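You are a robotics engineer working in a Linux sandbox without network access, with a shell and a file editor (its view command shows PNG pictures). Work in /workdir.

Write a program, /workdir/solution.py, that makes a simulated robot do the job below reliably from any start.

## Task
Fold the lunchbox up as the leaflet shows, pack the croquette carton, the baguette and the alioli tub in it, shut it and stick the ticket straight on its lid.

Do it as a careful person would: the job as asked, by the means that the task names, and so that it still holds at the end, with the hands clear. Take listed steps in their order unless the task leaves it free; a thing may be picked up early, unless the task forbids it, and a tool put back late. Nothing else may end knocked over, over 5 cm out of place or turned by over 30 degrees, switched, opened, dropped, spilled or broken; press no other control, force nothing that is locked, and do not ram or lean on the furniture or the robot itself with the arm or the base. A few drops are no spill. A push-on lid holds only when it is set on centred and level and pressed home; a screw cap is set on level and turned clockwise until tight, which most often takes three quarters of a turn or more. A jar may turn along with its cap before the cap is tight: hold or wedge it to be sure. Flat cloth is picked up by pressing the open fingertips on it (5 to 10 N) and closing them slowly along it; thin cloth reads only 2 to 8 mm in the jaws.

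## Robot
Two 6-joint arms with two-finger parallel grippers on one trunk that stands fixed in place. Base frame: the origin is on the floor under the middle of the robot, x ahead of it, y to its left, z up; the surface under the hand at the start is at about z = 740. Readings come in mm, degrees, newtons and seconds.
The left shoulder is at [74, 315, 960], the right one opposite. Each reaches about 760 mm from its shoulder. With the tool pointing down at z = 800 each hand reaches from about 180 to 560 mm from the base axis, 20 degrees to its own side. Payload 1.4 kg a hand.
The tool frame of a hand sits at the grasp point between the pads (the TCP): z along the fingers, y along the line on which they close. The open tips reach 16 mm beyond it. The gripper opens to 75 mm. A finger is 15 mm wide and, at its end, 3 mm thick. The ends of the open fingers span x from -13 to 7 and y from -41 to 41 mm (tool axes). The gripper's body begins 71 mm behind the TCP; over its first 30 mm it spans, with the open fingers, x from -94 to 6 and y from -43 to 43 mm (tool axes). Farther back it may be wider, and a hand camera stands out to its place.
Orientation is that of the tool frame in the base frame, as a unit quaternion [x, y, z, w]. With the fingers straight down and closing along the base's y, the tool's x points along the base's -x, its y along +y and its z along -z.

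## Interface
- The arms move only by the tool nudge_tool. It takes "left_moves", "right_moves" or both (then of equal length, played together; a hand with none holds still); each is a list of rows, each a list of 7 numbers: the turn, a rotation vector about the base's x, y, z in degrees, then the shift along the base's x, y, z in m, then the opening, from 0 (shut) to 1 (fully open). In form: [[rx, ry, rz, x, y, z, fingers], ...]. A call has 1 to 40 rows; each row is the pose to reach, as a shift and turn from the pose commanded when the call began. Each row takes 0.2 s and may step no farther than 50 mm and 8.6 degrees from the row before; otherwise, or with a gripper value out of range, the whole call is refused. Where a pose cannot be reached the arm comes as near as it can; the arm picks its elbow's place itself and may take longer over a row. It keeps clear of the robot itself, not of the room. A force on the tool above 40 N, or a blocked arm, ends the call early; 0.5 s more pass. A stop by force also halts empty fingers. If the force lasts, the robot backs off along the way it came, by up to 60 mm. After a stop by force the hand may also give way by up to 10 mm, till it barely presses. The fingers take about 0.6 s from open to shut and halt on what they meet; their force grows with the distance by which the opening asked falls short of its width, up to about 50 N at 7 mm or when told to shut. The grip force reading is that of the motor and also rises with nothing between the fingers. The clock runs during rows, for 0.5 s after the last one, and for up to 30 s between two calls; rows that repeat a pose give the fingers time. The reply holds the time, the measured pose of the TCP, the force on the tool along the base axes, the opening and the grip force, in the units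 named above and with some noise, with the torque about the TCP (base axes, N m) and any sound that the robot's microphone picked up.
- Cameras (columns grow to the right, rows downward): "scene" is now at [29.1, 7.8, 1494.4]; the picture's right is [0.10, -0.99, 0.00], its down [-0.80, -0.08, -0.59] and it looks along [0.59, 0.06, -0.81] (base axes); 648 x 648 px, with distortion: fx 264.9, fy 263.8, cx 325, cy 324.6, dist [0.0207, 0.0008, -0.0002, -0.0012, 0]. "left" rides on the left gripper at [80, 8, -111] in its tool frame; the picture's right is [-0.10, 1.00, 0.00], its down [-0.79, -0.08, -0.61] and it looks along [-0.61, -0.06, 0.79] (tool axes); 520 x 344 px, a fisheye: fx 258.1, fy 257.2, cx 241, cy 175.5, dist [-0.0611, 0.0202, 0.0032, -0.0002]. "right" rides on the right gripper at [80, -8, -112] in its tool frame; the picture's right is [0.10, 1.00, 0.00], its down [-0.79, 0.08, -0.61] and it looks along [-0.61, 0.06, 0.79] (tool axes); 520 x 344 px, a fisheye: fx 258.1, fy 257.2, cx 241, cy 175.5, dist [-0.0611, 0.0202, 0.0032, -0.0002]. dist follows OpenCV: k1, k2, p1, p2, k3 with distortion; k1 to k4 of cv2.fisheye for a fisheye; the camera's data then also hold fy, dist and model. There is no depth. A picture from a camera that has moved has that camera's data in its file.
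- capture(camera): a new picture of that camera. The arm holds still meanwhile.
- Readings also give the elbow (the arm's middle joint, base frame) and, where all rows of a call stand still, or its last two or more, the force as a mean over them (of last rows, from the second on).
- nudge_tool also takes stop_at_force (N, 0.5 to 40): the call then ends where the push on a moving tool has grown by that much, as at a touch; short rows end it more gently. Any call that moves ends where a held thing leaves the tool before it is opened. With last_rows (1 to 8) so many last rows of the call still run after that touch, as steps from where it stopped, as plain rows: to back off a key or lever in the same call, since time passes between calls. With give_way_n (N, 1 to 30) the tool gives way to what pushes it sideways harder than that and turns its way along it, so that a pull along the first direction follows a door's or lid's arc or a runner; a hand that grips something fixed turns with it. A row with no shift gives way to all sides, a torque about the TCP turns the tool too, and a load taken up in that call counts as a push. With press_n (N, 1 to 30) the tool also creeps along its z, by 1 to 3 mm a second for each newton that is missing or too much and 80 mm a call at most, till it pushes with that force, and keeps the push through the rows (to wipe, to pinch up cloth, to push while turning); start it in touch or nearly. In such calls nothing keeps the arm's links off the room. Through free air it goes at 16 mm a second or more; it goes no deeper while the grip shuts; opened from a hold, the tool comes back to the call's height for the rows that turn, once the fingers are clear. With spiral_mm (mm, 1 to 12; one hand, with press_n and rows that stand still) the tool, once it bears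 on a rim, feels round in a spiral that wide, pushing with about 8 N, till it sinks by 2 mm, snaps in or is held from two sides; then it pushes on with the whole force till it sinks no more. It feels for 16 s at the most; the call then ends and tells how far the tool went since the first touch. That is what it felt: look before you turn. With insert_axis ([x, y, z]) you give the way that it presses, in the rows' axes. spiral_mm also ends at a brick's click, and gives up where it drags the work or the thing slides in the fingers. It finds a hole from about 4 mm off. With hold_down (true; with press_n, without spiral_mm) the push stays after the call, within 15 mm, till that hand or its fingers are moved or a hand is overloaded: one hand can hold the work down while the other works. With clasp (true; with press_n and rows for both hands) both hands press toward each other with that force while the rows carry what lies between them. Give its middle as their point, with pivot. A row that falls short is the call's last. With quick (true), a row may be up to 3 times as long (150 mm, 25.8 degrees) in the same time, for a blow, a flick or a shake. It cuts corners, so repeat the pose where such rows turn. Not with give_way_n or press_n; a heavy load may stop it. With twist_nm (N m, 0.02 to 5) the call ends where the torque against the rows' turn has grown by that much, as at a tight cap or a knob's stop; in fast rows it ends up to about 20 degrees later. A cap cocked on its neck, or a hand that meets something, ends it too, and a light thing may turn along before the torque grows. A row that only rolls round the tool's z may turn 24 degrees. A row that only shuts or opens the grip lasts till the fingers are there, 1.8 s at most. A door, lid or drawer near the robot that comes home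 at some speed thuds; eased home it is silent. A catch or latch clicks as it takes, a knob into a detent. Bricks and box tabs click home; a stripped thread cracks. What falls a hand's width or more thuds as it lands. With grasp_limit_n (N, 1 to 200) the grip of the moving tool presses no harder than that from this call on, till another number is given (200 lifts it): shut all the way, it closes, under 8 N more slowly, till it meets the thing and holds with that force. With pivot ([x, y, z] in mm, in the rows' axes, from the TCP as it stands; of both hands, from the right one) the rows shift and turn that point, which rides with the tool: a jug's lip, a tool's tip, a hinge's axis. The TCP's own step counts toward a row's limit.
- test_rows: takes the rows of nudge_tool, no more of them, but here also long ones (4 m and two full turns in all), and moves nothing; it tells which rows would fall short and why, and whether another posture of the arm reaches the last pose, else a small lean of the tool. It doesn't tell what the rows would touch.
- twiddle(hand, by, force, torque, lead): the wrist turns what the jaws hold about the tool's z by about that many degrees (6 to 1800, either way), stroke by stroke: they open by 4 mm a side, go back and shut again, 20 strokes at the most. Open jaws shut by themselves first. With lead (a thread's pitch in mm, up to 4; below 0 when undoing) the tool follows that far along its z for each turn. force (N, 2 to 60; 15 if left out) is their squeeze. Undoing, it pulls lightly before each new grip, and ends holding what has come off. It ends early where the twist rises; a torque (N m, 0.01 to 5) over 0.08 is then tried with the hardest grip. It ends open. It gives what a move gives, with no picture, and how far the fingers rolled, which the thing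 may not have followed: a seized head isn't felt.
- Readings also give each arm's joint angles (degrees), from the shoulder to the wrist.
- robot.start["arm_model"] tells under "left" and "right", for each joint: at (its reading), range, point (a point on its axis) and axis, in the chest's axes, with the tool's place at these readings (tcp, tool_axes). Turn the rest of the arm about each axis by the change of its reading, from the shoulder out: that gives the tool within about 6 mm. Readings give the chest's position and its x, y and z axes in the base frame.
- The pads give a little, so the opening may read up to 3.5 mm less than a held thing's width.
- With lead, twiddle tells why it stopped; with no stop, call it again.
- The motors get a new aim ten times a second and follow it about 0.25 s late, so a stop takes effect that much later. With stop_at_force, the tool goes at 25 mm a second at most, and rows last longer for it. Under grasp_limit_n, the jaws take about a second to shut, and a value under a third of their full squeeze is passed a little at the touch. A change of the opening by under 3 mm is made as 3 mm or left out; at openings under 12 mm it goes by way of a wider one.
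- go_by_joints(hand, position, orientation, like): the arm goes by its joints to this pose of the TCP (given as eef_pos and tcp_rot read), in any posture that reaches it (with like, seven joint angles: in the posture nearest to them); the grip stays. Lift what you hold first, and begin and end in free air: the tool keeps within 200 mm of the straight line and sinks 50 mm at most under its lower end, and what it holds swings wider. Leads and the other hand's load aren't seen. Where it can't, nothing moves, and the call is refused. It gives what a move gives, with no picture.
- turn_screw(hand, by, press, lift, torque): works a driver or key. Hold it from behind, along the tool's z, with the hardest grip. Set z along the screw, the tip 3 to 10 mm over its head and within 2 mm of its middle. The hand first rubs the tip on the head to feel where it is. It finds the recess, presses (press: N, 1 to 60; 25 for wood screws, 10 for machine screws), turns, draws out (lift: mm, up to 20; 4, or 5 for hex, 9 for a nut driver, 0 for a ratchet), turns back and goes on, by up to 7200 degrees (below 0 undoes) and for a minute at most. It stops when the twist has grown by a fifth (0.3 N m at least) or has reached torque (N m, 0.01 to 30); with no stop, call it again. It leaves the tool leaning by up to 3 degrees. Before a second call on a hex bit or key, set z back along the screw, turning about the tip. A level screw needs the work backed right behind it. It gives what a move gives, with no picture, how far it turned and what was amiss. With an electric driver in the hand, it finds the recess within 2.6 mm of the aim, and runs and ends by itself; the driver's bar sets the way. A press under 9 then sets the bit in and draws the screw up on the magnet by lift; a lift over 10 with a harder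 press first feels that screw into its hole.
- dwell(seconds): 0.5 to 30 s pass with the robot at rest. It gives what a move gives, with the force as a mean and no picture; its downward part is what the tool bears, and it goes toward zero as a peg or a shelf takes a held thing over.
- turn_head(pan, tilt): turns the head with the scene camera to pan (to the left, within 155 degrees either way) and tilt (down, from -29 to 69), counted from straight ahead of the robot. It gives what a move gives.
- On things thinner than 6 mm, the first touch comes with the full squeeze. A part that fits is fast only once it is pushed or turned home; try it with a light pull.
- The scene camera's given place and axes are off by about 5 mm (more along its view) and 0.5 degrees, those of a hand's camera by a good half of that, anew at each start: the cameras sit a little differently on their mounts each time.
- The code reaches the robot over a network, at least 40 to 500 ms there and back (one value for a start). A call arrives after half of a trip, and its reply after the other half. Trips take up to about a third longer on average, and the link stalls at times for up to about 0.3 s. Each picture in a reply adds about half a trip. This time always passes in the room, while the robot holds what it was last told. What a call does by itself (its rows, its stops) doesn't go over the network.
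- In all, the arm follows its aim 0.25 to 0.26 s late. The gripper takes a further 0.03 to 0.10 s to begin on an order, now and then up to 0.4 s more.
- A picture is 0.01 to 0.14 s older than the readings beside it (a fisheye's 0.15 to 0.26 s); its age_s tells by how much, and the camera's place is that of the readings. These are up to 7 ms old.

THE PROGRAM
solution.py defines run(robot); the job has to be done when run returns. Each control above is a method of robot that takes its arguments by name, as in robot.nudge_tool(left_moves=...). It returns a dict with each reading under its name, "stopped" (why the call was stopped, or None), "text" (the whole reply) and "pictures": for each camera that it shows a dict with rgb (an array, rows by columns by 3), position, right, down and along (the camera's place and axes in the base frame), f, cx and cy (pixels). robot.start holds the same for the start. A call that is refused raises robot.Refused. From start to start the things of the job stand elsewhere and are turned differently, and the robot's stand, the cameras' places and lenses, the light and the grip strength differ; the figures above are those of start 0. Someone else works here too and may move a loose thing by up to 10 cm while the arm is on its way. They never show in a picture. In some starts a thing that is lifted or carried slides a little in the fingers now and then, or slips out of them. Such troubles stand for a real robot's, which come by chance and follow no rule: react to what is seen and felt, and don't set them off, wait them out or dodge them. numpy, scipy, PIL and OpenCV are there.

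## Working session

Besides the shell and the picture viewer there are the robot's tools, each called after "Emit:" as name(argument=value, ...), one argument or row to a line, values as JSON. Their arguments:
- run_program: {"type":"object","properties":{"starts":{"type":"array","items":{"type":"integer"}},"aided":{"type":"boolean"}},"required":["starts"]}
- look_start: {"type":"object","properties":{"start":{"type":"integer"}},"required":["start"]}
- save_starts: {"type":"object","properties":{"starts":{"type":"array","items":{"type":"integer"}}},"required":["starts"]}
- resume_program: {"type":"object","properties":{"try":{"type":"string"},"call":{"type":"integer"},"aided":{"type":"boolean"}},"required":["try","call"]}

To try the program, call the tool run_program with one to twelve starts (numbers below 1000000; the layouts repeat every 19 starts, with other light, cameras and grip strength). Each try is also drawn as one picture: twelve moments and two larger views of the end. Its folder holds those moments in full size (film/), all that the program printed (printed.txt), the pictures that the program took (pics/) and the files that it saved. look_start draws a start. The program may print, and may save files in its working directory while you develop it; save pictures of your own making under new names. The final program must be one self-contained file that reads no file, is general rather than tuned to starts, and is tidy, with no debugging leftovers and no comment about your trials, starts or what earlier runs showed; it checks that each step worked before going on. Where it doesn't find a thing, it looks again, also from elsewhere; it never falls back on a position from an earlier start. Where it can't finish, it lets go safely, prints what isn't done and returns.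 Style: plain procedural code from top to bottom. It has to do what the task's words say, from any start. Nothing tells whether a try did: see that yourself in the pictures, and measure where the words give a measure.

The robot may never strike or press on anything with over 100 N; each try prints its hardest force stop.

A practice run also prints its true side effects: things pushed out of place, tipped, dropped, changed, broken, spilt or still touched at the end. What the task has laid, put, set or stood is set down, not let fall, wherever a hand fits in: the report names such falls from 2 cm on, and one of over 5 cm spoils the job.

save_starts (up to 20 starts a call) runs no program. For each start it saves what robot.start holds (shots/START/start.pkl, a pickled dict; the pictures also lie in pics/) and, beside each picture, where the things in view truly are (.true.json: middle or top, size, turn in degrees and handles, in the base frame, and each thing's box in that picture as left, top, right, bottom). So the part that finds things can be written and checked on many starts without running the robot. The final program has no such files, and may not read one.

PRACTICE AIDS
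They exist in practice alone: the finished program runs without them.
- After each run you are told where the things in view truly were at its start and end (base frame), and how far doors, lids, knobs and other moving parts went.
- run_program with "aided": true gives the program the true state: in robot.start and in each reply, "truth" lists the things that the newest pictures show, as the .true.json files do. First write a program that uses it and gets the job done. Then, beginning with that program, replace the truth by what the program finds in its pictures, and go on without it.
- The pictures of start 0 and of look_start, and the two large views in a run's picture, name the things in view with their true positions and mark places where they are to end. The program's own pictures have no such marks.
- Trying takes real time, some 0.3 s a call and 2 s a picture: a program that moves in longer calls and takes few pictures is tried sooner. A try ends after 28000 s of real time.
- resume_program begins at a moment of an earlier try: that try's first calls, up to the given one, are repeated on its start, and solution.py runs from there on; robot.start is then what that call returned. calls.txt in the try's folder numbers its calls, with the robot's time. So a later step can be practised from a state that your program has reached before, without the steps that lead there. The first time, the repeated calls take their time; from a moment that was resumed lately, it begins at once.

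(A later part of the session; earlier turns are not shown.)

```bash
cd /workdir && cat steps.py
```

```text
SIDE = {"left": 1, "right": -1}
OTHER = {"left": "right", "right": "left"}


def go(hand, *ways, **options):
    if not move(**{hand: list(ways)}, **options):
        show("FAILED", hand)
        angles("failed", (hand, "scene"))
        raise RuntimeError("move failed")


def brace(hand, force, point, torque=0.0):
    """With its next move, the other hand is told to bear this force."""
    arm = S[hand]
    wrench = np.r_[force, np.cross(point - goal_pose(hand)[0], force) + 1000 * torque] + arm["force"]
    S["braced"] = {hand: [(arm["goal"] + push_offset(hand, arm["goal"], wrench) - SAG, arm["grip"])]}


def follow(hand, *ways, limit=5.0, stride=12.0, braced=False, **options):
    """Goes along the ways in short calls, and after each adds the push that it takes to keep the fingertip on them."""
    arm = S[hand]
    extra = arm.get("extra", np.zeros(3)) * np.any(arm["force"])
    for w in ways:
        (p0, R0), grip0, force0 = goal_pose(hand), arm["grip"], arm["force"][:3] - extra
        turn, force1 = rotvec(w["R"] @ R0.T), np.zeros(3) if w["force"] is None else w["force"]
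        n = int(np.ceil(max(1, (np.linalg.norm(w["p"] - p0) + 38 * abs(w["grip"] - grip0)) / stride)))
        for k in np.arange(1, n + 1) / n:
            part = dict(w, p=p0 + (w["p"] - p0) * k, R=rot(turn * k) @ R0, grip=grip0 + (w["grip"] - grip0) * k, force=force0 + (force1 - force0) * k + extra)
            if braced:
                brace(OTHER[hand], -part["force"], part["p"])
            go(hand, part, dict(part, rows=1), **options)
            p, _, points, axes = true_chain(hand, arm["q"])
            levers = cross(axes, p - points)
            extra = extra + 0.7 * np.linalg.solve(levers.T @ (levers / STIFFNESS[:, None]) / 1000, part["p"] - p)
            extra *= min(1, limit / max(np.linalg.norm(extra), 1e-6))
            arm["extra"] = extra
            if S.get("verbose"):
                print("      f", tb(p), (p - part["p"]) @ S["box"][1], (arm["force"][:3]) @ S["box"][1], S["last"][hand + "_finger_gap"])


def sin(a):
    return np.sin(np.radians(a))


def cos(a):
    return np.cos(np.radians(a))


def gap_of(hand, expected):
    if S.get("dry"):
        S[hand]["grip"] = expected / 75
        return expected
    return S["last"][hand + "_finger_gap"] + 2


def eased(hand, p, R):
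    """The tool's attitude leant toward the shoulder as far as it takes to reach p."""
    axis = unit(np.cross(vec(0, 0, 1), S[hand]["points"][0] - p))
    for lean in range(0, 61, 4):
        q, miss = solve(hand, p, rot(lean * axis) @ R, S[hand]["goal"])
        if miss < 1 and q[3] < 78:
            break
    return rot(lean * axis) @ R


def hover(hand, p, R=None, grip=None, speed=250):
    return way(p, eased(hand, p, goal_pose(hand)[1] if R is None else R), grip, speed=speed)


def park(hand):
    p = goal_pose(hand)[0]
    go(hand, hover(hand, vec(p[0], p[1], max(p[2], 890))), way(vec(280, SIDE[hand] * 340, 960), rot([0, -5, 0]) @ DOWN, speed=250))


def land(hand, p, R, grip, height=110):
    go(hand, hover(hand, p + [0, 0, height], R, grip), way(p + [0, 0, 12], R, speed=120))
    settle(hand)
    go(hand, way(p, speed=15))


def lift(hand, height=130, R=None):
    p = goal_pose(hand)[0]
    go(hand, way(p + [0, 0, 15], speed=50), hover(hand, vec(p[0], p[1], TABLE + height), R))


def drag(hand, x, y, yaw, u=0.0):
    """Slides the blank under two fingertips."""
    R = held(180)
    land(hand, at(u, 0, 3), R, 1)
    go(hand, way(force=[0, 0, -10], rows=3))
    p0, R0 = tip_pose(hand)
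    turn = rot([0, 0, yaw]) @ S["box"][1].T
    goal = vec(x, y, TABLE) + turn @ (p0 - S["box"][0])
    goal[2] = TABLE + 3
    shift = goal - p0
    go(hand, way(force=vec(0, 0, -10) + 5 * unit(shift)), way(goal, turn @ R, force=vec(0, 0, -10) + 5 * unit(shift), speed=50), way(force=[0, 0, -8]))
    show("dragged", hand)
    S["box"] = (vec(x, y, TABLE), rot([0, 0, yaw]))
    lift(hand)
    relocate((hand,))


def relax(hand):
    S[hand].update(goal=S[hand]["q"].copy(), force=np.zeros(6))
    send({hand: [(S[hand]["q"].copy(), S[hand]["grip"])] * 2})


def anchor(hand, u, v, swing=0, gap=40, press=18, camera=180, tilt=0):
    R = held(camera, swing, tilt)
    p = at(u, v, 3 + 4 * sin(swing) + gap / 2 * abs(sin(tilt)))
    go(hand, hover(hand, p + [0, 0, 100], R, gap / 75), way(p + [0, 0, 12], R, speed=120), way(p, speed=20), way(force=[0, 0, -press], rows=3), grasp_limit_n=200)


def check(tag, hand):
    show(tag, hand)
    angles(tag, (hand,))


def find_edge(hand, p, R, push):
    """Lands beside a flat flap and slides the fingertip along the table against its edge."""
    land(hand, p - 10 * unit(push), R, 1)
    go(hand, way(force=[0, 0, -3], rows=2), way(p, force=push - [0, 0, 1.5], speed=20), way(force=push - [0, 0, 1.5], rows=2))
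    show("edge", hand)


def pad_way(s, u, reach, height, force, gap=75, lean=6, pitch=0, finger=1, **options):
    """The outer (finger=1) or inner fingertip at a place of side s; force is (inward, upward)."""
    R = held(180, pitch, -s * lean)
    p = at(u, s * reach, height) - finger * s * gap / 2 * R[:, 1]
    return way(p, R, gap / 75, along(0, -s * force[0], force[1]), lever=finger * s * gap / 2, **options)


def step_place():
    drag("right", 325, 0, 0)


def fold_back_ear(hand):
    s = SIDE[hand]
    park(hand)
    anchor(OTHER[hand], 85, -s * 58, 0, 10, tilt=s * 8)

    def on(angle, radius, force, **options):
        S["folds"][hand + " back ear"] = angle
        lift_off = 3.0 * (angle > 80)
        return pad_way(s, 88, 99.8 + radius * cos(angle) + lift_off * sin(angle), radius * sin(angle) - 2 * lift_off * min(0, cos(angle)), force, speed=35, **options)

    w = on(0, 54.7, (0, 0))
    find_edge(hand, w["p"], w["R"], along(0, -6 * s, 0))
    go(hand, *[on(angle, 56.7, (push, 0)) for angle, push in ((8, 6), (20, 5.4), (35, 4.8), (50, 3.5), (63, 2), (75, 1))])
    check("up", hand)
    go(hand, on(100, 42, (0.5, 0), gap=60, lean=12), on(125, 40, (0.5, -0.5), gap=40, lean=20), on(150, 40, (0.5, -2), gap=30, lean=26), on(175, 40, (0, -7), gap=25, lean=28))
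    check("flat", hand)
    go(hand, on(140, 40, (0, 0), gap=30, lean=24), way(on(110, 90, (0, 0), gap=40, lean=15)["p"], speed=100))
    S["folds"][hand + " back ear"] = 92
    lift(OTHER[hand])
    relocate((hand,))


def step_back_ears():
    for hand in HANDS:
        fold_back_ear(hand)


def set_angle(fold, angle):
    return max(0.36 * angle, 0.55 * (angle - 8))


def on_ear(hand, angle, grip=None, press=0.0, moment=0.0, **options):
    """The hand on its back ear, with the back wall at that angle."""
    a, b = 33, 30
    S["folds"]["back"] = angle
    p = at(61.5 + a * cos(angle) - b * sin(angle), SIDE[hand] * 99.3, 1.5 + a * sin(angle) + b * cos(angle))
    return way(p, held(180, angle - S[hand]["lag"]), grip, vec(0, 0, -press), torque=along(0, -moment, 0), **options)


def grip_ear(hand, angle, lag):
    S[hand]["lag"] = lag
    w = on_ear(hand, angle)
    go(hand, hover(hand, w["p"] - 90 * w["R"][:, 2], w["R"], 0.6), way(w["p"] - 40 * w["R"][:, 2], w["R"]))
    settle(hand)
    go(hand, on_ear(hand, angle, speed=60), way(grip=0, rows=5), grasp_limit_n=200)
    check("gripped", hand)


def turn_wall(hand, top, rest, press=3.0):
    start = S["folds"].get("back", 0)
    return [on_ear(hand, a, None, press, WALL_SPRING * (a - max(rest, set_angle("back", a))), speed=70) for a in np.linspace(start, top, 2 + int(abs(top - start) / 8))[1:]]


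def leave_ear(hand):
    p, R = goal_pose(hand)
    go(hand, way(grip=0.4, rows=3), way(p + along(-20, 0, 45)), hover(hand, at(-35, SIDE[hand] * 150, 170), held(180, 25)))


WALL_SPRING = 0.006


def step_back_wall():
    go("left", hover("left", at(-35, 150, 170), held(180, 25)))
    grip_ear("right", 0, 4)
    go("right", *turn_wall("right", 58, 0))
    check("top", "right")
    grip_ear("left", 58, 36)
    S["box"] = (vec(395, 0, TABLE), np.eye(3))
    move(**{hand: [on_ear(hand, 58, None, 2, 0.1, speed=70)] for hand in HANDS})
    check("carried", "left")
    leave_ear("right")
    go("left", *turn_wall("left", 90, 0))
    check("top", "left")
    go("left", *turn_wall("left", 38, 38, 2))
    leave_ear("left")
    relocate(("left",))


def pinch(hand, hinge, outward, length, camera, top, swing, first):
    """One fingertip stands by the hinge, the other squeezes the flap's edge, and the hand tips over the standing one."""
    rest = S["folds"].get("front", 0)
    inset, out = 7 + length * (1 - cos(rest)), along(*outward, 0)
    sign = np.sign(out @ held(camera)[:, 1])
    foot = at(*hinge, 3) - inset * out

    def standing(tilt, gap, grip=None, press=20, **options):
        turn = swing * max(0, tilt - 10) / (top - 10)
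        R = held(camera, turn, sign * tilt)
        return way(foot + sign * gap / 2 * R[:, 1] + [0, 0, 4 * sin(turn)], R, grip, vec(0, 0, -press), lever=-sign * gap / 2, **options)

    start = -1.5 if rest < 5 else 0.5
    w = standing(start, 75)
    land(hand, w["p"], w["R"], 1, 110 if first else 45)
    go(hand, standing(start, 75, rows=4))
    go(hand, standing(start, 70, 0, rows=6), grasp_limit_n=12 if rest < 5 else 8)
    gap = gap_of(hand, 70)
    show("shut", hand)
    p, R = tip_pose(hand)
    foot[:2] += 0.7 * (p - sign * gap / 2 * R[:, 1] - foot)[:2]
    tilts = [t for t in (-0.5, 0.5, 1.5, 3, 5, 7.5, *np.arange(11, top, 4.5), top) if t > start + (rest >= 5) * 4]
    for low, high, squeeze in ((-5, 13, 12 if rest < 5 else 8), (13, 25, 8), (25, 90, 6)):
        ways = [standing(t, gap - inset * (1 - cos(t)) - inset * np.tan(np.radians(rest + 8)) * sin(t)) for t in tilts if low < t <= high]
        if ways:
            go(hand, *ways, grasp_limit_n=squeeze)
    check("top", hand)


def let_go(hand, R):
    relax(hand)
    p = tip_pose(hand)[0]
    move(**{hand: [way(p + [0, 0, 3], grip=1, rows=3)]}, grasp_limit_n=200)
    go(hand, way(p + [-3, 0, 30], R, 1, speed=80))


def step_front_lift():
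    park("right")
    for count, (top, swing) in enumerate(((24, 0), (38, 10), (38, 24))):
        pinch("left", (-61.5, 84), (-1, 0), 63, 90, top, swing, count == 0)
        if count < 2:
            let_go("left", held(90, 5, 15))
            relocate(("left",))
    S["folds"]["front"] = 60


def step_front_crease():
    radius = 42.0

    def on_wall(angle, lean, gap=None, press=0.0, moment=0.0, inward=0.0, swing=30, **options):
        R = held(270, swing, lean)
        S["folds"]["front"] = angle
        p = at(-61.5 - radius * cos(angle), -46, 1.5 + radius * sin(angle))
        if gap is not None and gap < 70:
            p = p - (gap / 2 - 1.5) * R[:, 1] * np.sign(R[:, 1] @ along(-1, 0, 0))
        return way(p, R, None if gap is None else gap / 75, along(inward, 0, -press), torque=along(0, moment, 0), lever=np.sign(R[:, 1] @ along(-1, 0, 0)) * (gap or 0) / 2, **options)

    w = on_wall(60, -26, 75)
    go("right", way(w["p"] + [0, 0, 90], w["R"], 1), way(w["p"] + [0, 0, 35]))
    settle("right")
    go("right", way(w["p"], speed=60))
    check("down", "right")
    go("right", way(grip=0, rows=6), grasp_limit_n=200)
    check("gripped", "right")
    relax("left")
    p, R = tip_pose("left")
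    move(left=[way(p + [0, 0, 3], grip=1, rows=3)], grasp_limit_n=200)
    go("left", way(p + [-3, 20, 30], held(90, 30, 33), 1, speed=80), way(p + [0, 80, 90], held(100, 25, 15)))
    go("left", hover("left", at(-10, 190, 150), held(180, 10)))
    S["box"] = (vec(368, 0, TABLE), np.eye(3))
    go("right", on_wall(75, -15, None, 2, 0.2, -1, speed=50))
    check("carried", "right")
    hold_base("left")
    ways = []
    for angle in (90, 105, 120, 132):
        torque = WALL_SPRING * (angle - set_angle("front", angle))
        press = torque / 0.09 + max(0, angle - 100) / 5
        ways.append(on_wall(angle, angle - 90, None, press, torque + press * radius / 1000 * cos(angle), speed=60))
    go("right", *ways)
    check("stroke", "right")
    p, R = tip_pose("right")
    lean = np.degrees(np.arcsin(abs(R[2, 1])))
    radius = (p[2] - TABLE - 1.5) / cos(lean)
    S["box"][0][0] += 0.5 * (p[0] + 61.5 - radius * sin(lean) - S["box"][0][0])
    print("lean", lean, "radius", radius, "box", S["box"][0])
    angle = 90 + lean
    go("right", on_wall(angle, lean, 3, 11, 0, 3, rows=2), on_wall(angle + 4, lean - 4, 12, 11, 0, 3, rows=3))
    check("open", "right")
    for angle, lean, gap, inward in ((140, 16, 24, 3), (155, 5, 32, 3), (178, -4, 38, 0)):
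        go("right", on_wall(angle, lean, gap, 13, 0, inward, 25, speed=40))
        check("down", "right")
    go("right", on_wall(150, 0, 40, 6, 0, 1, 25, speed=60), on_wall(120, 0, 44, 1, 0, 1, 25, speed=60), on_wall(85, 0, 44, 0, 0, 0, 25, speed=60))
    go("right", way(goal_pose("right")[0] + [-10, -10, 70], speed=100))
    S["folds"]["front"] = 79
    relocate(("right",))


def fold_front_ear(hand):
    s = SIDE[hand]
    R = held(180 - 80 * s, 10)

    def on(angle, radius, gap, push=1.5, behind=20, **options):
        S["folds"][hand + " front ear"] = max(0, angle)
        p = at(-61.5 + radius * sin(angle) - 8 * cos(angle) - gap / 2, s * (99.8 + radius * cos(angle) + behind), 45)
        return way(p, R, gap / 75, push * along(cos(angle), -s * sin(angle), 0), **{"speed": 45, **options})

    w = on(-25, 30, 0, 0)
    go(hand, hover(hand, w["p"] + [0, 0, 70], R, 0), way(w["p"] + [0, 0, 25], R))
    settle(hand)
    go(hand, way(w["p"], speed=60), on(10, 30, 0), on(35, 30, 22), on(60, 30, 40), on(90, 30, 48, behind=17), on(120, 30, 48, behind=12), on(140, 38, 44, behind=6))
    check("swept", hand)
    S["folds"][hand + " front ear"] = 175
    p = at(-60, s * 72, 45)
    go(hand, way(p + along(6, 0, 0), grip=0.35, rows=2), way(p, grip=0, rows=5), grasp_limit_n=25)
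    check("clamped", hand)
    S["folds"][hand + " front ear"] = 92
    go(hand, way(p + along(8, 0, 0), grip=0.5, rows=3), way(p + along(10, s * 10, 35), speed=80), way(p + along(10, s * 60, 70), held(180 - 50 * s, 10)), grasp_limit_n=200)


def side_point(outer, curl, length):
    """Where a point of the inner wall is, as (distance from the box's middle, height)."""
    return (103.2 + 63.1 * cos(outer) + 6.8 * cos(outer + curl / 2) + length * cos(outer + curl),
            1.5 + 63.1 * sin(outer) + 6.8 * sin(outer + curl / 2) + length * sin(outer + curl))


def on_side(hand, outer, curl, length, force, u=0, **options):
    S["folds"].update({hand + " outer": outer, hand + " top": curl / 2, hand + " inner": curl / 2})
    reach, height = side_point(outer, curl, length)
    return pad_way(SIDE[hand], u, reach + 1.5 * sin(outer + curl), height - 1.5 * cos(outer + curl), force, **{"speed": 45, **options})


def raise_side(hand):
    s = SIDE[hand]
    w = on_side(hand, 0, 0, 59.2, (0, 0), pitch=8)
    find_edge(hand, w["p"], w["R"], along(0, -6 * s, 0))
    go(hand, *[on_side(hand, outer, curl, 61.2, (push, 0), pitch=8) for outer, curl, push in ((3, 3, 6), (9, 9, 5.4), (18, 18, 4.5), (28, 28, 3.5), (38, 36, 2.5), (50, 40, 2))])
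    check("up", hand)
    go(hand, on_side(hand, 64, 42, 45, (2, 0), pitch=8), on_side(hand, 76, 42, 42, (2, 0), pitch=8))
    check("up", hand)
    w = on_side(hand, 38, 14, 61, (0, 0), pitch=8, speed=100)
    go(hand, on_side(hand, 55, 25, 50, (0, 0), pitch=8, speed=100), w, way(w["p"] + along(0, s * 10, 50)))
    S["folds"].update({hand + " outer": 38, hand + " top": 7, hand + " inner": 7})


def roll_side(hand):
    outer, curl = S["folds"][hand + " outer"], S["folds"][hand + " top"] + S["folds"][hand + " inner"]
    s, common = SIDE[hand], dict(pitch=42, finger=-1, u=14)
    w = on_side(hand, outer, curl, 26, (0, 0), gap=0, lean=18, **common)
    p = w["p"] + along(0, s * 42, 0)
    go(hand, hover(hand, p + [0, 0, 70], w["R"], 0), way(p, w["R"], speed=100))
    settle(hand)
    S["verbose"] = False
    follow(hand, on_side(hand, 55, curl + 6, 28, (1, 0), gap=0, lean=18, **common), on_side(hand, 72, 28, 30, (1.5, 0), gap=0, lean=14, **common), on_side(hand, 88, 40, 32, (2, -1), gap=20, lean=8, **common))
    check3("up", hand)
    follow(hand, on_side(hand, 90, 65, 33, (1, -2), gap=45, lean=3, **common), on_side(hand, 90, 90, 34, (0, -3), gap=60, lean=0, **common))
    check3("level", hand)
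    follow(hand, on_side(hand, 90, 115, 35, (0, -4), gap=54, lean=0, **common), on_side(hand, 90, 140, 36, (0, -4), gap=38, lean=0, **common))
    check3("down", hand)


def latch_side(hand):
    s, common = SIDE[hand], dict(pitch=42, finger=-1, u=14)
    follow(hand, on_side(hand, 90, 150, 44, (0, -3), gap=36, lean=0, **common), on_side(hand, 90, 158, 52, (0, -3), gap=32, lean=0, **common))
    check3("near", hand)
    for attempt in range(4):
        w = on_side(hand, 90, 180, 50, (0, -1), gap=10, lean=0, rows=5, **common)
        go(hand, dict(w, grip=0), way(force=[0, 0, -1], rows=4), grasp_limit_n=200)
        check3("squeezed %.0f" % S["last"][hand + "_grasp_force"], hand)
        gap = gap_of(hand, 10)
        if gap < 13:
            break
        go(hand, way(grip=(gap + 2) / 75, force=[0, 0, -3], rows=4))
        check("eased", hand)
    S["clicks"] = 0
    move(**{hand: [way(grip=0, force=[0, 0, -6], rows=4)]}, grasp_limit_n=8)
    for press in (15, 21):
        move(**{hand: [way(grip=0, force=[0, 0, -press], torque=along(0, -0.04 * press, 0), rows=4)]})
        check3("pressed %.0f" % S["last"][hand + "_grasp_force"], hand)
    relax(hand)
    move(**{hand: [way(grip=0.4, rows=3)]}, grasp_limit_n=200)
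    go(hand, way(w["p"] + along(-25, 0, 75), grip=0.4))
    relocate((hand,))
    if S["clicks"] < 2 or True:
        R, p = held(180, 22), at(-12, s * 99.8, 68)
        go(hand, way(p + [0, 0, 20], R, 0), way(p + [0, 0, 5]))
        settle(hand)
        go(hand, way(p, speed=15), way(force=[0, 0, -12], rows=2), way(force=[0, 0, -28], rows=4))
        check3("tip press", hand)
        go(hand, way(rows=3), way(p + along(-15, 0, 40), held(180, 25)))
        relocate((hand,))


def check3(tag, hand):
    show(tag, hand)
    angles(tag, (hand, OTHER[hand]))


def hold_base(hand):
    anchor(hand, 20, SIDE[hand] * 55, 10, 10, 14, tilt=-SIDE[hand] * 8)


def swap_anchor(hand):
    lift(OTHER[hand])
    go(OTHER[hand], hover(OTHER[hand], at(-30, SIDE[OTHER[hand]] * 190, 150), held(180, 10)))
    hold_base(hand)


def step_front_ears():
    fold_front_ear("right")
    relocate(("right",))
    swap_anchor("right")
    fold_front_ear("left")
    relocate(("left",))


def step_raise_sides():
    raise_side("left")
    relocate(("left",))
    swap_anchor("left")
    raise_side("right")
    relocate(("right",))
    lift("left")
    go("right", hover("right", at(-30, -200, 170), held(180, 30)))


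def step_hold_walls():
    go("left", hover("left", at(-45, 160, 170), held(180, 30)))
    grip_ear("right", S["folds"]["back"], 36)
    go("right", *turn_wall("right", 89, 0, 6))
    check("held", "right")
    rest = S["folds"]["front"]

    def on_front(angle, grip=None, press=0.0, **options):
        S["folds"]["front"] = angle
        p = at(-61.5, 99.3, 1.5) + S["box"][1] @ rot([0, angle - 90, 0]) @ vec(73.5, 0, 9.5)
        return way(p, held(180, 125 - angle), grip, along(0.3 * press, 0, -press), **options)

    w = on_front(rest)
    go("left", hover("left", w["p"] + along(-25, 0, 85), w["R"], 0.4), way(w["p"] + along(-15, 0, 45), w["R"]))
    settle("left")
    go("left", on_front(rest, speed=60), way(grip=0, rows=6), grasp_limit_n=5)
    check3("light", "left")
    for angle, press in ((rest + 3, 2), (rest + 7, 3), (90, 4)):
        go("left", on_front(angle, None, press, speed=20))
        check3("drag", "left")
    go("left", on_front(90, 0, 4, rows=3), grasp_limit_n=200)
    check3("tight", "left")
    leave_ear("right")
    check3("alone", "left")


def step_right_roll():
    roll_side("right")


def step_right_latch():
    latch_side("right")


def step_left_roll():
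    p = at(-5, -99.8, 30)
    go("right", hover("right", p + along(-10, 0, 70), held(180, 30), 0.5), way(p, speed=60), way(grip=0, rows=4), way(force=[0, 0, -6], rows=2), grasp_limit_n=30)
    relax("left")
    p = tip_pose("left")[0]
    move(left=[way(grip=0.4, rows=3)])
    go("left", way(p + along(-15, 0, 40), speed=80), way(p + along(-25, 0, 100)), hover("left", at(-30, 200, 170), held(180, 30)))
    check3("left off", "left")
    relocate(("left",))
    roll_side("left")
    latch_side("left")
    relax("right")
    p = tip_pose("right")[0]
    move(right=[way(grip=0.5, rows=3)])
    go("right", way(p + along(-10, 0, 80)))
    move(**{hand: [hover(hand, at(-60, SIDE[hand] * 200, 200), held(180, 20))] for hand in HANDS})
    check3("done", "left")


STEPS = [step_place, step_back_ears, step_back_wall, step_front_lift, step_front_crease, step_front_ears, step_raise_sides, step_hold_walls, step_right_roll, step_right_latch, step_left_roll]
```

```bash
cd /workdir && cat pack.py lid.py; cat tmp/d.py tmp/d2.py tmp/p.sh
```

```text
FOODS = {"baguette": dict(size=(129, 41, 31), grip=3.5, tip=9, place=(32, -16), lean=15),
         "croquette carton": dict(size=(110, 52, 32), grip=7, tip=21, place=(-17, -28), lean=-3),
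         "alioli tub": dict(size=(56, 56, 43), grip=7, tip=30, place=(-12, 57), lean=0)}


def bearing(hand, p):
    d = S[hand]["points"][0] - p
    return np.degrees(np.arctan2(d[1], d[0])) % 360


def facing(hand, p, turn, swing=0.0, tilt=0.0):
    """The tool at p with its camera turned by so much from the direction of its shoulder."""
    return rot([0, 0, bearing(hand, p) + turn - 180]) @ rot([tilt, 0, 0]) @ rot([0, -swing, 0]) @ DOWN


def turn_of(hand, p, R):
    camera = np.cross(R[:, 1], [0, 0, -1])
    return (np.degrees(np.arctan2(camera[1], camera[0])) - bearing(hand, p) + 180) % 360 - 180


def reachable(hand, p, R):
    q, miss = solve(hand, p, R, vec(180 - bearing(hand, p), 30, 90, 20, 90, 0))
    return miss < 1 and q[2] > 28 and abs(q[3]) < 82 and abs(q[5]) < 110


def travel(hand, p, R, grip=None, speed=220):
    """Ways to a pose that turn the wrist the way round that its range allows."""
    p0, R0 = goal_pose(hand)
    turn0, turn1 = turn_of(hand, p0, R0), turn_of(hand, p, R)
    lean0, lean1 = facing(hand, p0, turn0).T @ R0, facing(hand, p, turn1).T @ R
    ways = []
    for k in np.linspace(0, 1, 5)[1:]:
        between = p0 + (p - p0) * k
        ways.append(hover(hand, between, facing(hand, between, turn0 + (turn1 - turn0) * k) @ rot(k * rotvec(lean1 @ lean0.T)) @ lean0, grip, speed))
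    return ways


def grasps(name, x, y, yaw):
    p = vec(x, y, TABLE + FOODS[name]["tip"])
    turns = [0] if name == "alioli tub" else [(yaw + k - bearing("left", p) + 180) % 360 - 180 for k in (0, 180)]
    for swing in range(12, 49, 6):
        for turn in sorted(turns, key=abs):
            R = facing("left", p, turn, swing)
            tip = p + [0, 0, 4 * sin(swing)] + 9 * sin(swing) * unit(R[:, 2] * [1, 1, 0])
            if reachable("left", tip, R) and reachable("left", tip - 45 * R[:, 2] + [0, 0, 25], R):
                yield tip, R, swing


def shut_gently(hand, limit):
    for _ in range(6):
        before = S["last"][hand + "_finger_gap"]
        go(hand, way(grip=0, rows=4), grasp_limit_n=limit)
        if before - S["last"][hand + "_finger_gap"] < 1:
            break
    return gap_of(hand, 45)


def pick(name, tip, R):
    food = FOODS[name]
    go("left", *travel("left", vec(*(tip - 60 * R[:, 2])[:2], TABLE + 130), R, 1), way(tip - 45 * R[:, 2] + [0, 0, 25], R))
    settle("left")
    go("left", way(tip - 20 * R[:, 2], speed=60))
    settle("left")
    go("left", way(tip, speed=30))
    settle("left")
    shut_gently("left", food["grip"])
    check("gripped %.1f" % S["last"]["left_grasp_force"], "left")
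    S["in hand"] = tip_pose("left")
    go("left", way(tip + [0, 0, 25], speed=40), hover("left", vec(*(tip - 40 * R[:, 2])[:2], TABLE + 120), speed=100))
    check("lifted", "left")


def set_down(name, centre, R, swing):
    food = FOODS[name]
    tip = centre + [0, 0, food["tip"] + 4 * sin(swing)] + 9 * sin(swing) * unit(R[:, 2] - R[:, 1] * 0 - vec(0, 0, R[2, 2])) * [0, 1, 0]
    go("left", *travel("left", vec(*tip[:2], TABLE + 120), R, speed=150), way(tip + [0, 0, 68], speed=80))
    settle("left")
    check("above", "left")
    follow("left", way(tip + [0, 0, 1], R, 0, speed=30), limit=2, stride=18)
    check("down", "left")
    gap = gap_of("left", food["size"][1])
    move(left=[way(grip=(gap + 4) / 75, rows=3)])
    go("left", way(tip - 25 * R[:, 2], speed=30), way(tip - 75 * R[:, 2], speed=80), way(vec(*(tip - 75 * R[:, 2])[:2], TABLE + 130)))
    check("left", "left")


def drag_nearer(name, x, y, yaw):
    p = vec(x, y, TABLE + FOODS[name]["size"][2] + 3)
    turn = (yaw + 90 - bearing("left", p) + 90) % 180 - 90
    R = next(R for R in (facing("left", p, turn, swing) for swing in range(24, 61, 6)) if reachable("left", p + [0, 0, 40], R))
    go("left", *travel("left", p + [0, 0, 80], R, 0.65), way(p + [0, 0, 15], R))
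    settle("left")
    go("left", way(p, speed=20), way(force=[0, 0, -3], rows=3))
    check("on top", "left")
    pull = vec(cos(bearing("left", p)), sin(bearing("left", p)), 0)
    go("left", way(force=1.5 * pull - [0, 0, 3]), way(p + 110 * pull, force=1.5 * pull - [0, 0, 3], speed=50))
    check("dragged", "left")
    go("left", way(rows=2), way(p + 110 * pull + [0, 0, 90]))


def pack(name):
    food = FOODS[name]
    for attempt in range(4):
        go("left", *travel("left", vec(230, 470, 960), held(200, 10)))
        x, y, yaw = spot(name)
        options = list(grasps(name, x, y, yaw))
        if not options:
            drag_nearer(name, x, y, yaw)
            continue
        tip, R, swing = options[0]
        pick(name, tip, R)
        if gap_of("left", 45) < 25:
            continue
        if swing > 30:
            set_down(name, at(-10, 225, 0), held(90, swing), swing)
            continue
        go("left", *travel("left", at(-15, 215, 120), held(90, swing), speed=150))
        set_down(name, at(*food["place"], 3), held(90, swing, food["lean"]), swing)
        go("left", way(at(-20, 200, 150)))
        return


def step_pack():
    park("right")
    for name in FOODS:
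        pack(name)
        relocate(("left",))
        foods()


STEPS += [step_pack]


def lid_pose(hand):
    return held(180 - 90 * SIDE[hand], {"left": 74, "right": 56}[hand])


def on_lid(hand, v, forward=0.0, gap=None, **options):
    """The hand beside the upright lid, its front fingertip so far ahead of the lid's middle plane."""
    height = {"left": 110, "right": 132}[hand]
    lean = S["folds"]["back"] + S["folds"].get("lid", 0) - 90
    u = 62 - (height - 64.5) * sin(lean) - forward + (gap or 0) / 2
    return way(at(u, SIDE[hand] * v, height), lid_pose(hand), None if gap is None else gap / 75, **options)


def clamp_lid(hand):
    w = on_lid(hand, 175, 20, 40)
    go(hand, *travel(hand, w["p"] + [0, 0, 40], held(180 - 90 * SIDE[hand], 35), 0.55), w)
    settle(hand)
    go(hand, on_lid(hand, 79, 20, 40, speed=70))
    settle(hand)
    go(hand, way(grip=0, rows=5), grasp_limit_n=200)
    check("clamped", hand)


def fold_wing(hand, top):
    s = SIDE[hand]

    def on(angle, radius, gap, push):
        S["folds"][hand + " wing"] = max(angle, 0)
        force = -push * along(cos(angle), s * sin(angle), 0)
        return on_lid(hand, 91.7 + radius * cos(angle) + 2 * sin(angle), radius * sin(angle) - 2 * cos(angle), gap, force=force, speed=45, lever=gap / 2 * np.sign(lid_pose(hand)[:, 1] @ along(-1, 0, 0)))

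    w = on_lid(hand, 175, -22, 0)
    if np.linalg.norm(goal_pose(hand)[0] - w["p"]) > 60:
        go(hand, *travel(hand, w["p"] + [0, 0, 40], held(180 - 90 * s, 35), 0))
    go(hand, w, on_lid(hand, 122, -22, 0, speed=80))
    settle(hand)
    follow(hand, on(0, 30, 0, 0.5), on(25, 31, 0, 2), on(50, 32, 18, 2.5), on(75, 33, 44, 2.5), braced=True, limit=2.5)
    check3("half", hand)
    follow(hand, on(100, 34, 46, 2.5), on(125, 35, 38, 2.5), braced=True, limit=2.5)
    check3("swept", hand)
    follow(hand, on(top, 36, 36 * sin(top) + 3.5, 1.2), braced=True, limit=2.5)
    check3("over", hand)
    brace(OTHER[hand], np.zeros(3), w["p"])


def leave_lid(hand):
    relax(hand)
    v = SIDE[hand] * ((tip_pose(hand)[0] - S["box"][0]) @ along(0, 1, 0))
    move(**{hand: [on_lid(hand, v, 18, 30, rows=2), on_lid(hand, v, 64, 75, rows=4)]})
    if S["folds"].get(hand + " wing", 0) > 20:
        S["folds"][hand + " wing"] = 92
    check("opened", hand)
    go(hand, on_lid(hand, 110, 64, 75, speed=60), on_lid(hand, 175, 50, 75, speed=100))


def step_right_wing():
    clamp_lid("left")
    fold_wing("right", 154)
    leave_lid("right")
    relocate(("right",))


def held_lid(hand, v):
    """Where the crease under the tuck flap is, and how the lid leans, by the jaws that hold the lid."""
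    p, R = tip_pose(hand)
    p, normal = (p - S["box"][0]) @ S["box"][1], R[:, 1] @ S["box"][1]
    return vec(p[0] + 1.5 - (normal[1] * (v - p[1]) + normal[2] * (184.5 - p[2])) / normal[0], 184.5), np.degrees(np.arctan(normal[2] / normal[0]))


def on_tuck(lid, tuck, radius, push, gap=None, knee=None, v=-5, lean=None, **options):
    """The right hand's front fingertip on the tuck flap; without a gap, its back fingertip lies on the lid."""
    S["folds"].update(lid=lid, tuck=max(tuck, 0))
    knee = vec(62 - 120 * sin(lid), 64.5 + 120 * cos(lid)) if knee is None else knee
    normal = vec(cos(lid + tuck), sin(lid + tuck))
    tip = knee + radius * vec(-sin(lid + tuck), cos(lid + tuck)) + 1.5 * normal
    lean = max(0, lid + tuck / 2 - 90) if lean is None else lean
    if gap is None:
        gap = min(74, (1.5 + (knee - tip) @ vec(cos(lid), sin(lid))) / cos(lid - lean))
    R = held(270, np.interp(lid, (10, 60), (42, 15)), -lean)
    p = at(tip[0] + gap / 2 * cos(lean), v, tip[1] + gap / 2 * sin(lean))
    return way(p, R, gap / 75, -push * along(normal[0], 0, normal[1]), lever=gap / 2 * np.sign(R[:, 1] @ along(-1, 0, 0)), **{"speed": 45, **options})


def step_crease_tuck():
    knee, lid = held_lid("left", 10)
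    knee[0] -= 1.5

    def on(angle, radius=17, grip=None, moment=0.0, press=0.0, **options):
        S["folds"]["tuck"] = angle
        p = at(knee[0] - radius * sin(angle), 10, knee[1] + radius * cos(angle))
        return way(p, held(270, 42, -angle), grip, vec(0, 0, -press), torque=along(0, -moment, 0), **options)

    w = on(0)
    go("right", way(at(45, -190, 215), held(270, 45), 0.6), way(w["p"] + along(0, -100, 20), w["R"]), way(w["p"], speed=80))
    settle("right")
    go("right", way(grip=0, rows=5), grasp_limit_n=200)
    check3("gripped", "right")
    for angle in (15, 40, 62, 80):
        brace("left", np.zeros(3), w["p"], along(0, 0.15, 0))
        go("right", on(angle, moment=0.27, speed=60))
        check3("roll %d" % angle, "right")
    brace("left", np.zeros(3), w["p"])
    go("right", on(48, speed=60), on(48, press=9, rows=2))
    check3("handle", "right")


def step_left_wing():
    leave_lid("left")
    fold_wing("left", 154)
    leave_lid("left")
    relax("right")
    p, R = tip_pose("right")
    move(right=[way(grip=0.5, rows=3)])
    go("right", way(p - 65 * R[:, 2], speed=80))
    relocate(("left",))


def step_fold_tuck():
    lid, tuck = S["folds"]["back"] + S["folds"].get("lid", 0) - 90, S["folds"]["tuck"]
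    w = on_tuck(lid, tuck - 22, 40, 0, 52)
    go("right", way(goal_pose("right")[0] + [0, 0, 30], held(270, 40, -15)), way(w["p"] + [0, 0, 30], w["R"], w["grip"]), w)
    settle("right")
    for lid, tuck, push, gap in ((lid, tuck, 0.3, 52), (8, 70, 2.5, 52), (10, 85, 5, 50), (5, 100, 6.5, 46), (0, 115, 6, None), (0, 130, 4, None), (0, 145, 2.5, None)):
        follow("right", on_tuck(lid, tuck, 40, push, gap, lean=0), limit=2.5)
        check3("lid %d %d" % (lid, tuck), "right")
    relax("right")
    p = tip_pose("right")[0]
    move(right=[way(p + along(-8, 0, 0), grip=0.55, rows=3), way(p + along(-22, 0, 5), grip=1, rows=3)])
    S["folds"]["tuck"] = 107
    go("right", way(p + along(-22, -10, 70), speed=80))
    relocate(("right", "left"))


def on_top(lid, press, radius=98):
    """The right hand's back fingertip on the outside of the lid."""
    S["folds"]["lid"] = lid
    R = held(270, np.interp(lid, (10, 60), (42, 15)))
    normal = along(cos(lid), 0, sin(lid))
    return way(at(62 - radius * sin(lid), -5, 64.5 + radius * cos(lid)) + 1.5 * normal - along(37.5, 0, 0), R, 1, -press * unit(normal + [0, 0, 1.2]), speed=45, lever=37.5 * np.sign(R[:, 1] @ along(1, 0, 0)))


def step_shut():
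    lid = S["folds"]["back"] + S["folds"].get("lid", 0) - 90
    w = on_top(lid - 5, 0)
    go("right", way(w["p"] + along(0, -10, 55), w["R"], 1), w)
    settle("right")
    for lid, press in ((15, 3), (30, 3.5), (45, 3), (55, 3), (63, 3), (70, 3), (80, 3), (88, 3)):
        follow("right", on_top(lid, press), limit=3)
        check3("lid %d" % lid, "right")
    go("right", on_top(90, 10), dict(on_top(90, 10), rows=3))
    check3("pressed", "right")
    go("right", way(rows=3), way(goal_pose("right")[0] + [0, 0, 25], speed=40), way(at(0, -60, 230), held(250, 35)))
    S["robot"].dwell(seconds=3)
    check3("shut", "right")


STEPS += [step_right_wing, step_crease_tuck, step_left_wing, step_fold_tuck, step_shut]
import sys
for f in ('core.py','model.py','steps.py','pack.py','lid.py','dry.py'): exec(open(f).read())
dry_setup(*[float(a) for a in sys.argv[1:4]])
first=int(sys.argv[4]) if len(sys.argv)>4 else 0
for i,f in enumerate(STEPS[:int(sys.argv[5])+1 if len(sys.argv)>5 else 99]):
    if i<first:
        _c=check_row; check_row=lambda *a:None; f(); check_row=_c
    else: f(); report(f.__name__)
import sys
for f in ('core.py','model.py','steps.py','pack.py','lid.py','dry.py'): exec(open(f).read())
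dry_setup(float(sys.argv[1]),0,0)
S['folds'].update(front=89,back=89,lid=-1.5,**{h+' '+n:90 for h in HANDS for n in('front ear','back ear','outer','top','inner')}); S['shown']=dict(S['folds'])
_c=check_row; check_row=lambda *a:None
park('right'); go('left',*travel('left',at(-20,200,150),held(90,12)))
for f in STEPS[12:int(sys.argv[2])]: f()
check_row=_c
for f in STEPS[int(sys.argv[2]):]: f(); report(f.__name__)
#!/bin/bash
# p.sh RUN FIRST LAST
sed -n "${2:-1},${3:-999}p" runs/$(printf %03d $1)_*/printed.txt | sed -e 's/LI=9[12] //; s/LO=90 //; s/LT=8[78] //; s/RI=89 //; s/RO=90 //; s/RT=90 //; s/front=\(90\|89\) //; s/[LR][BF]E=90 //g' | cut -c1-150
```

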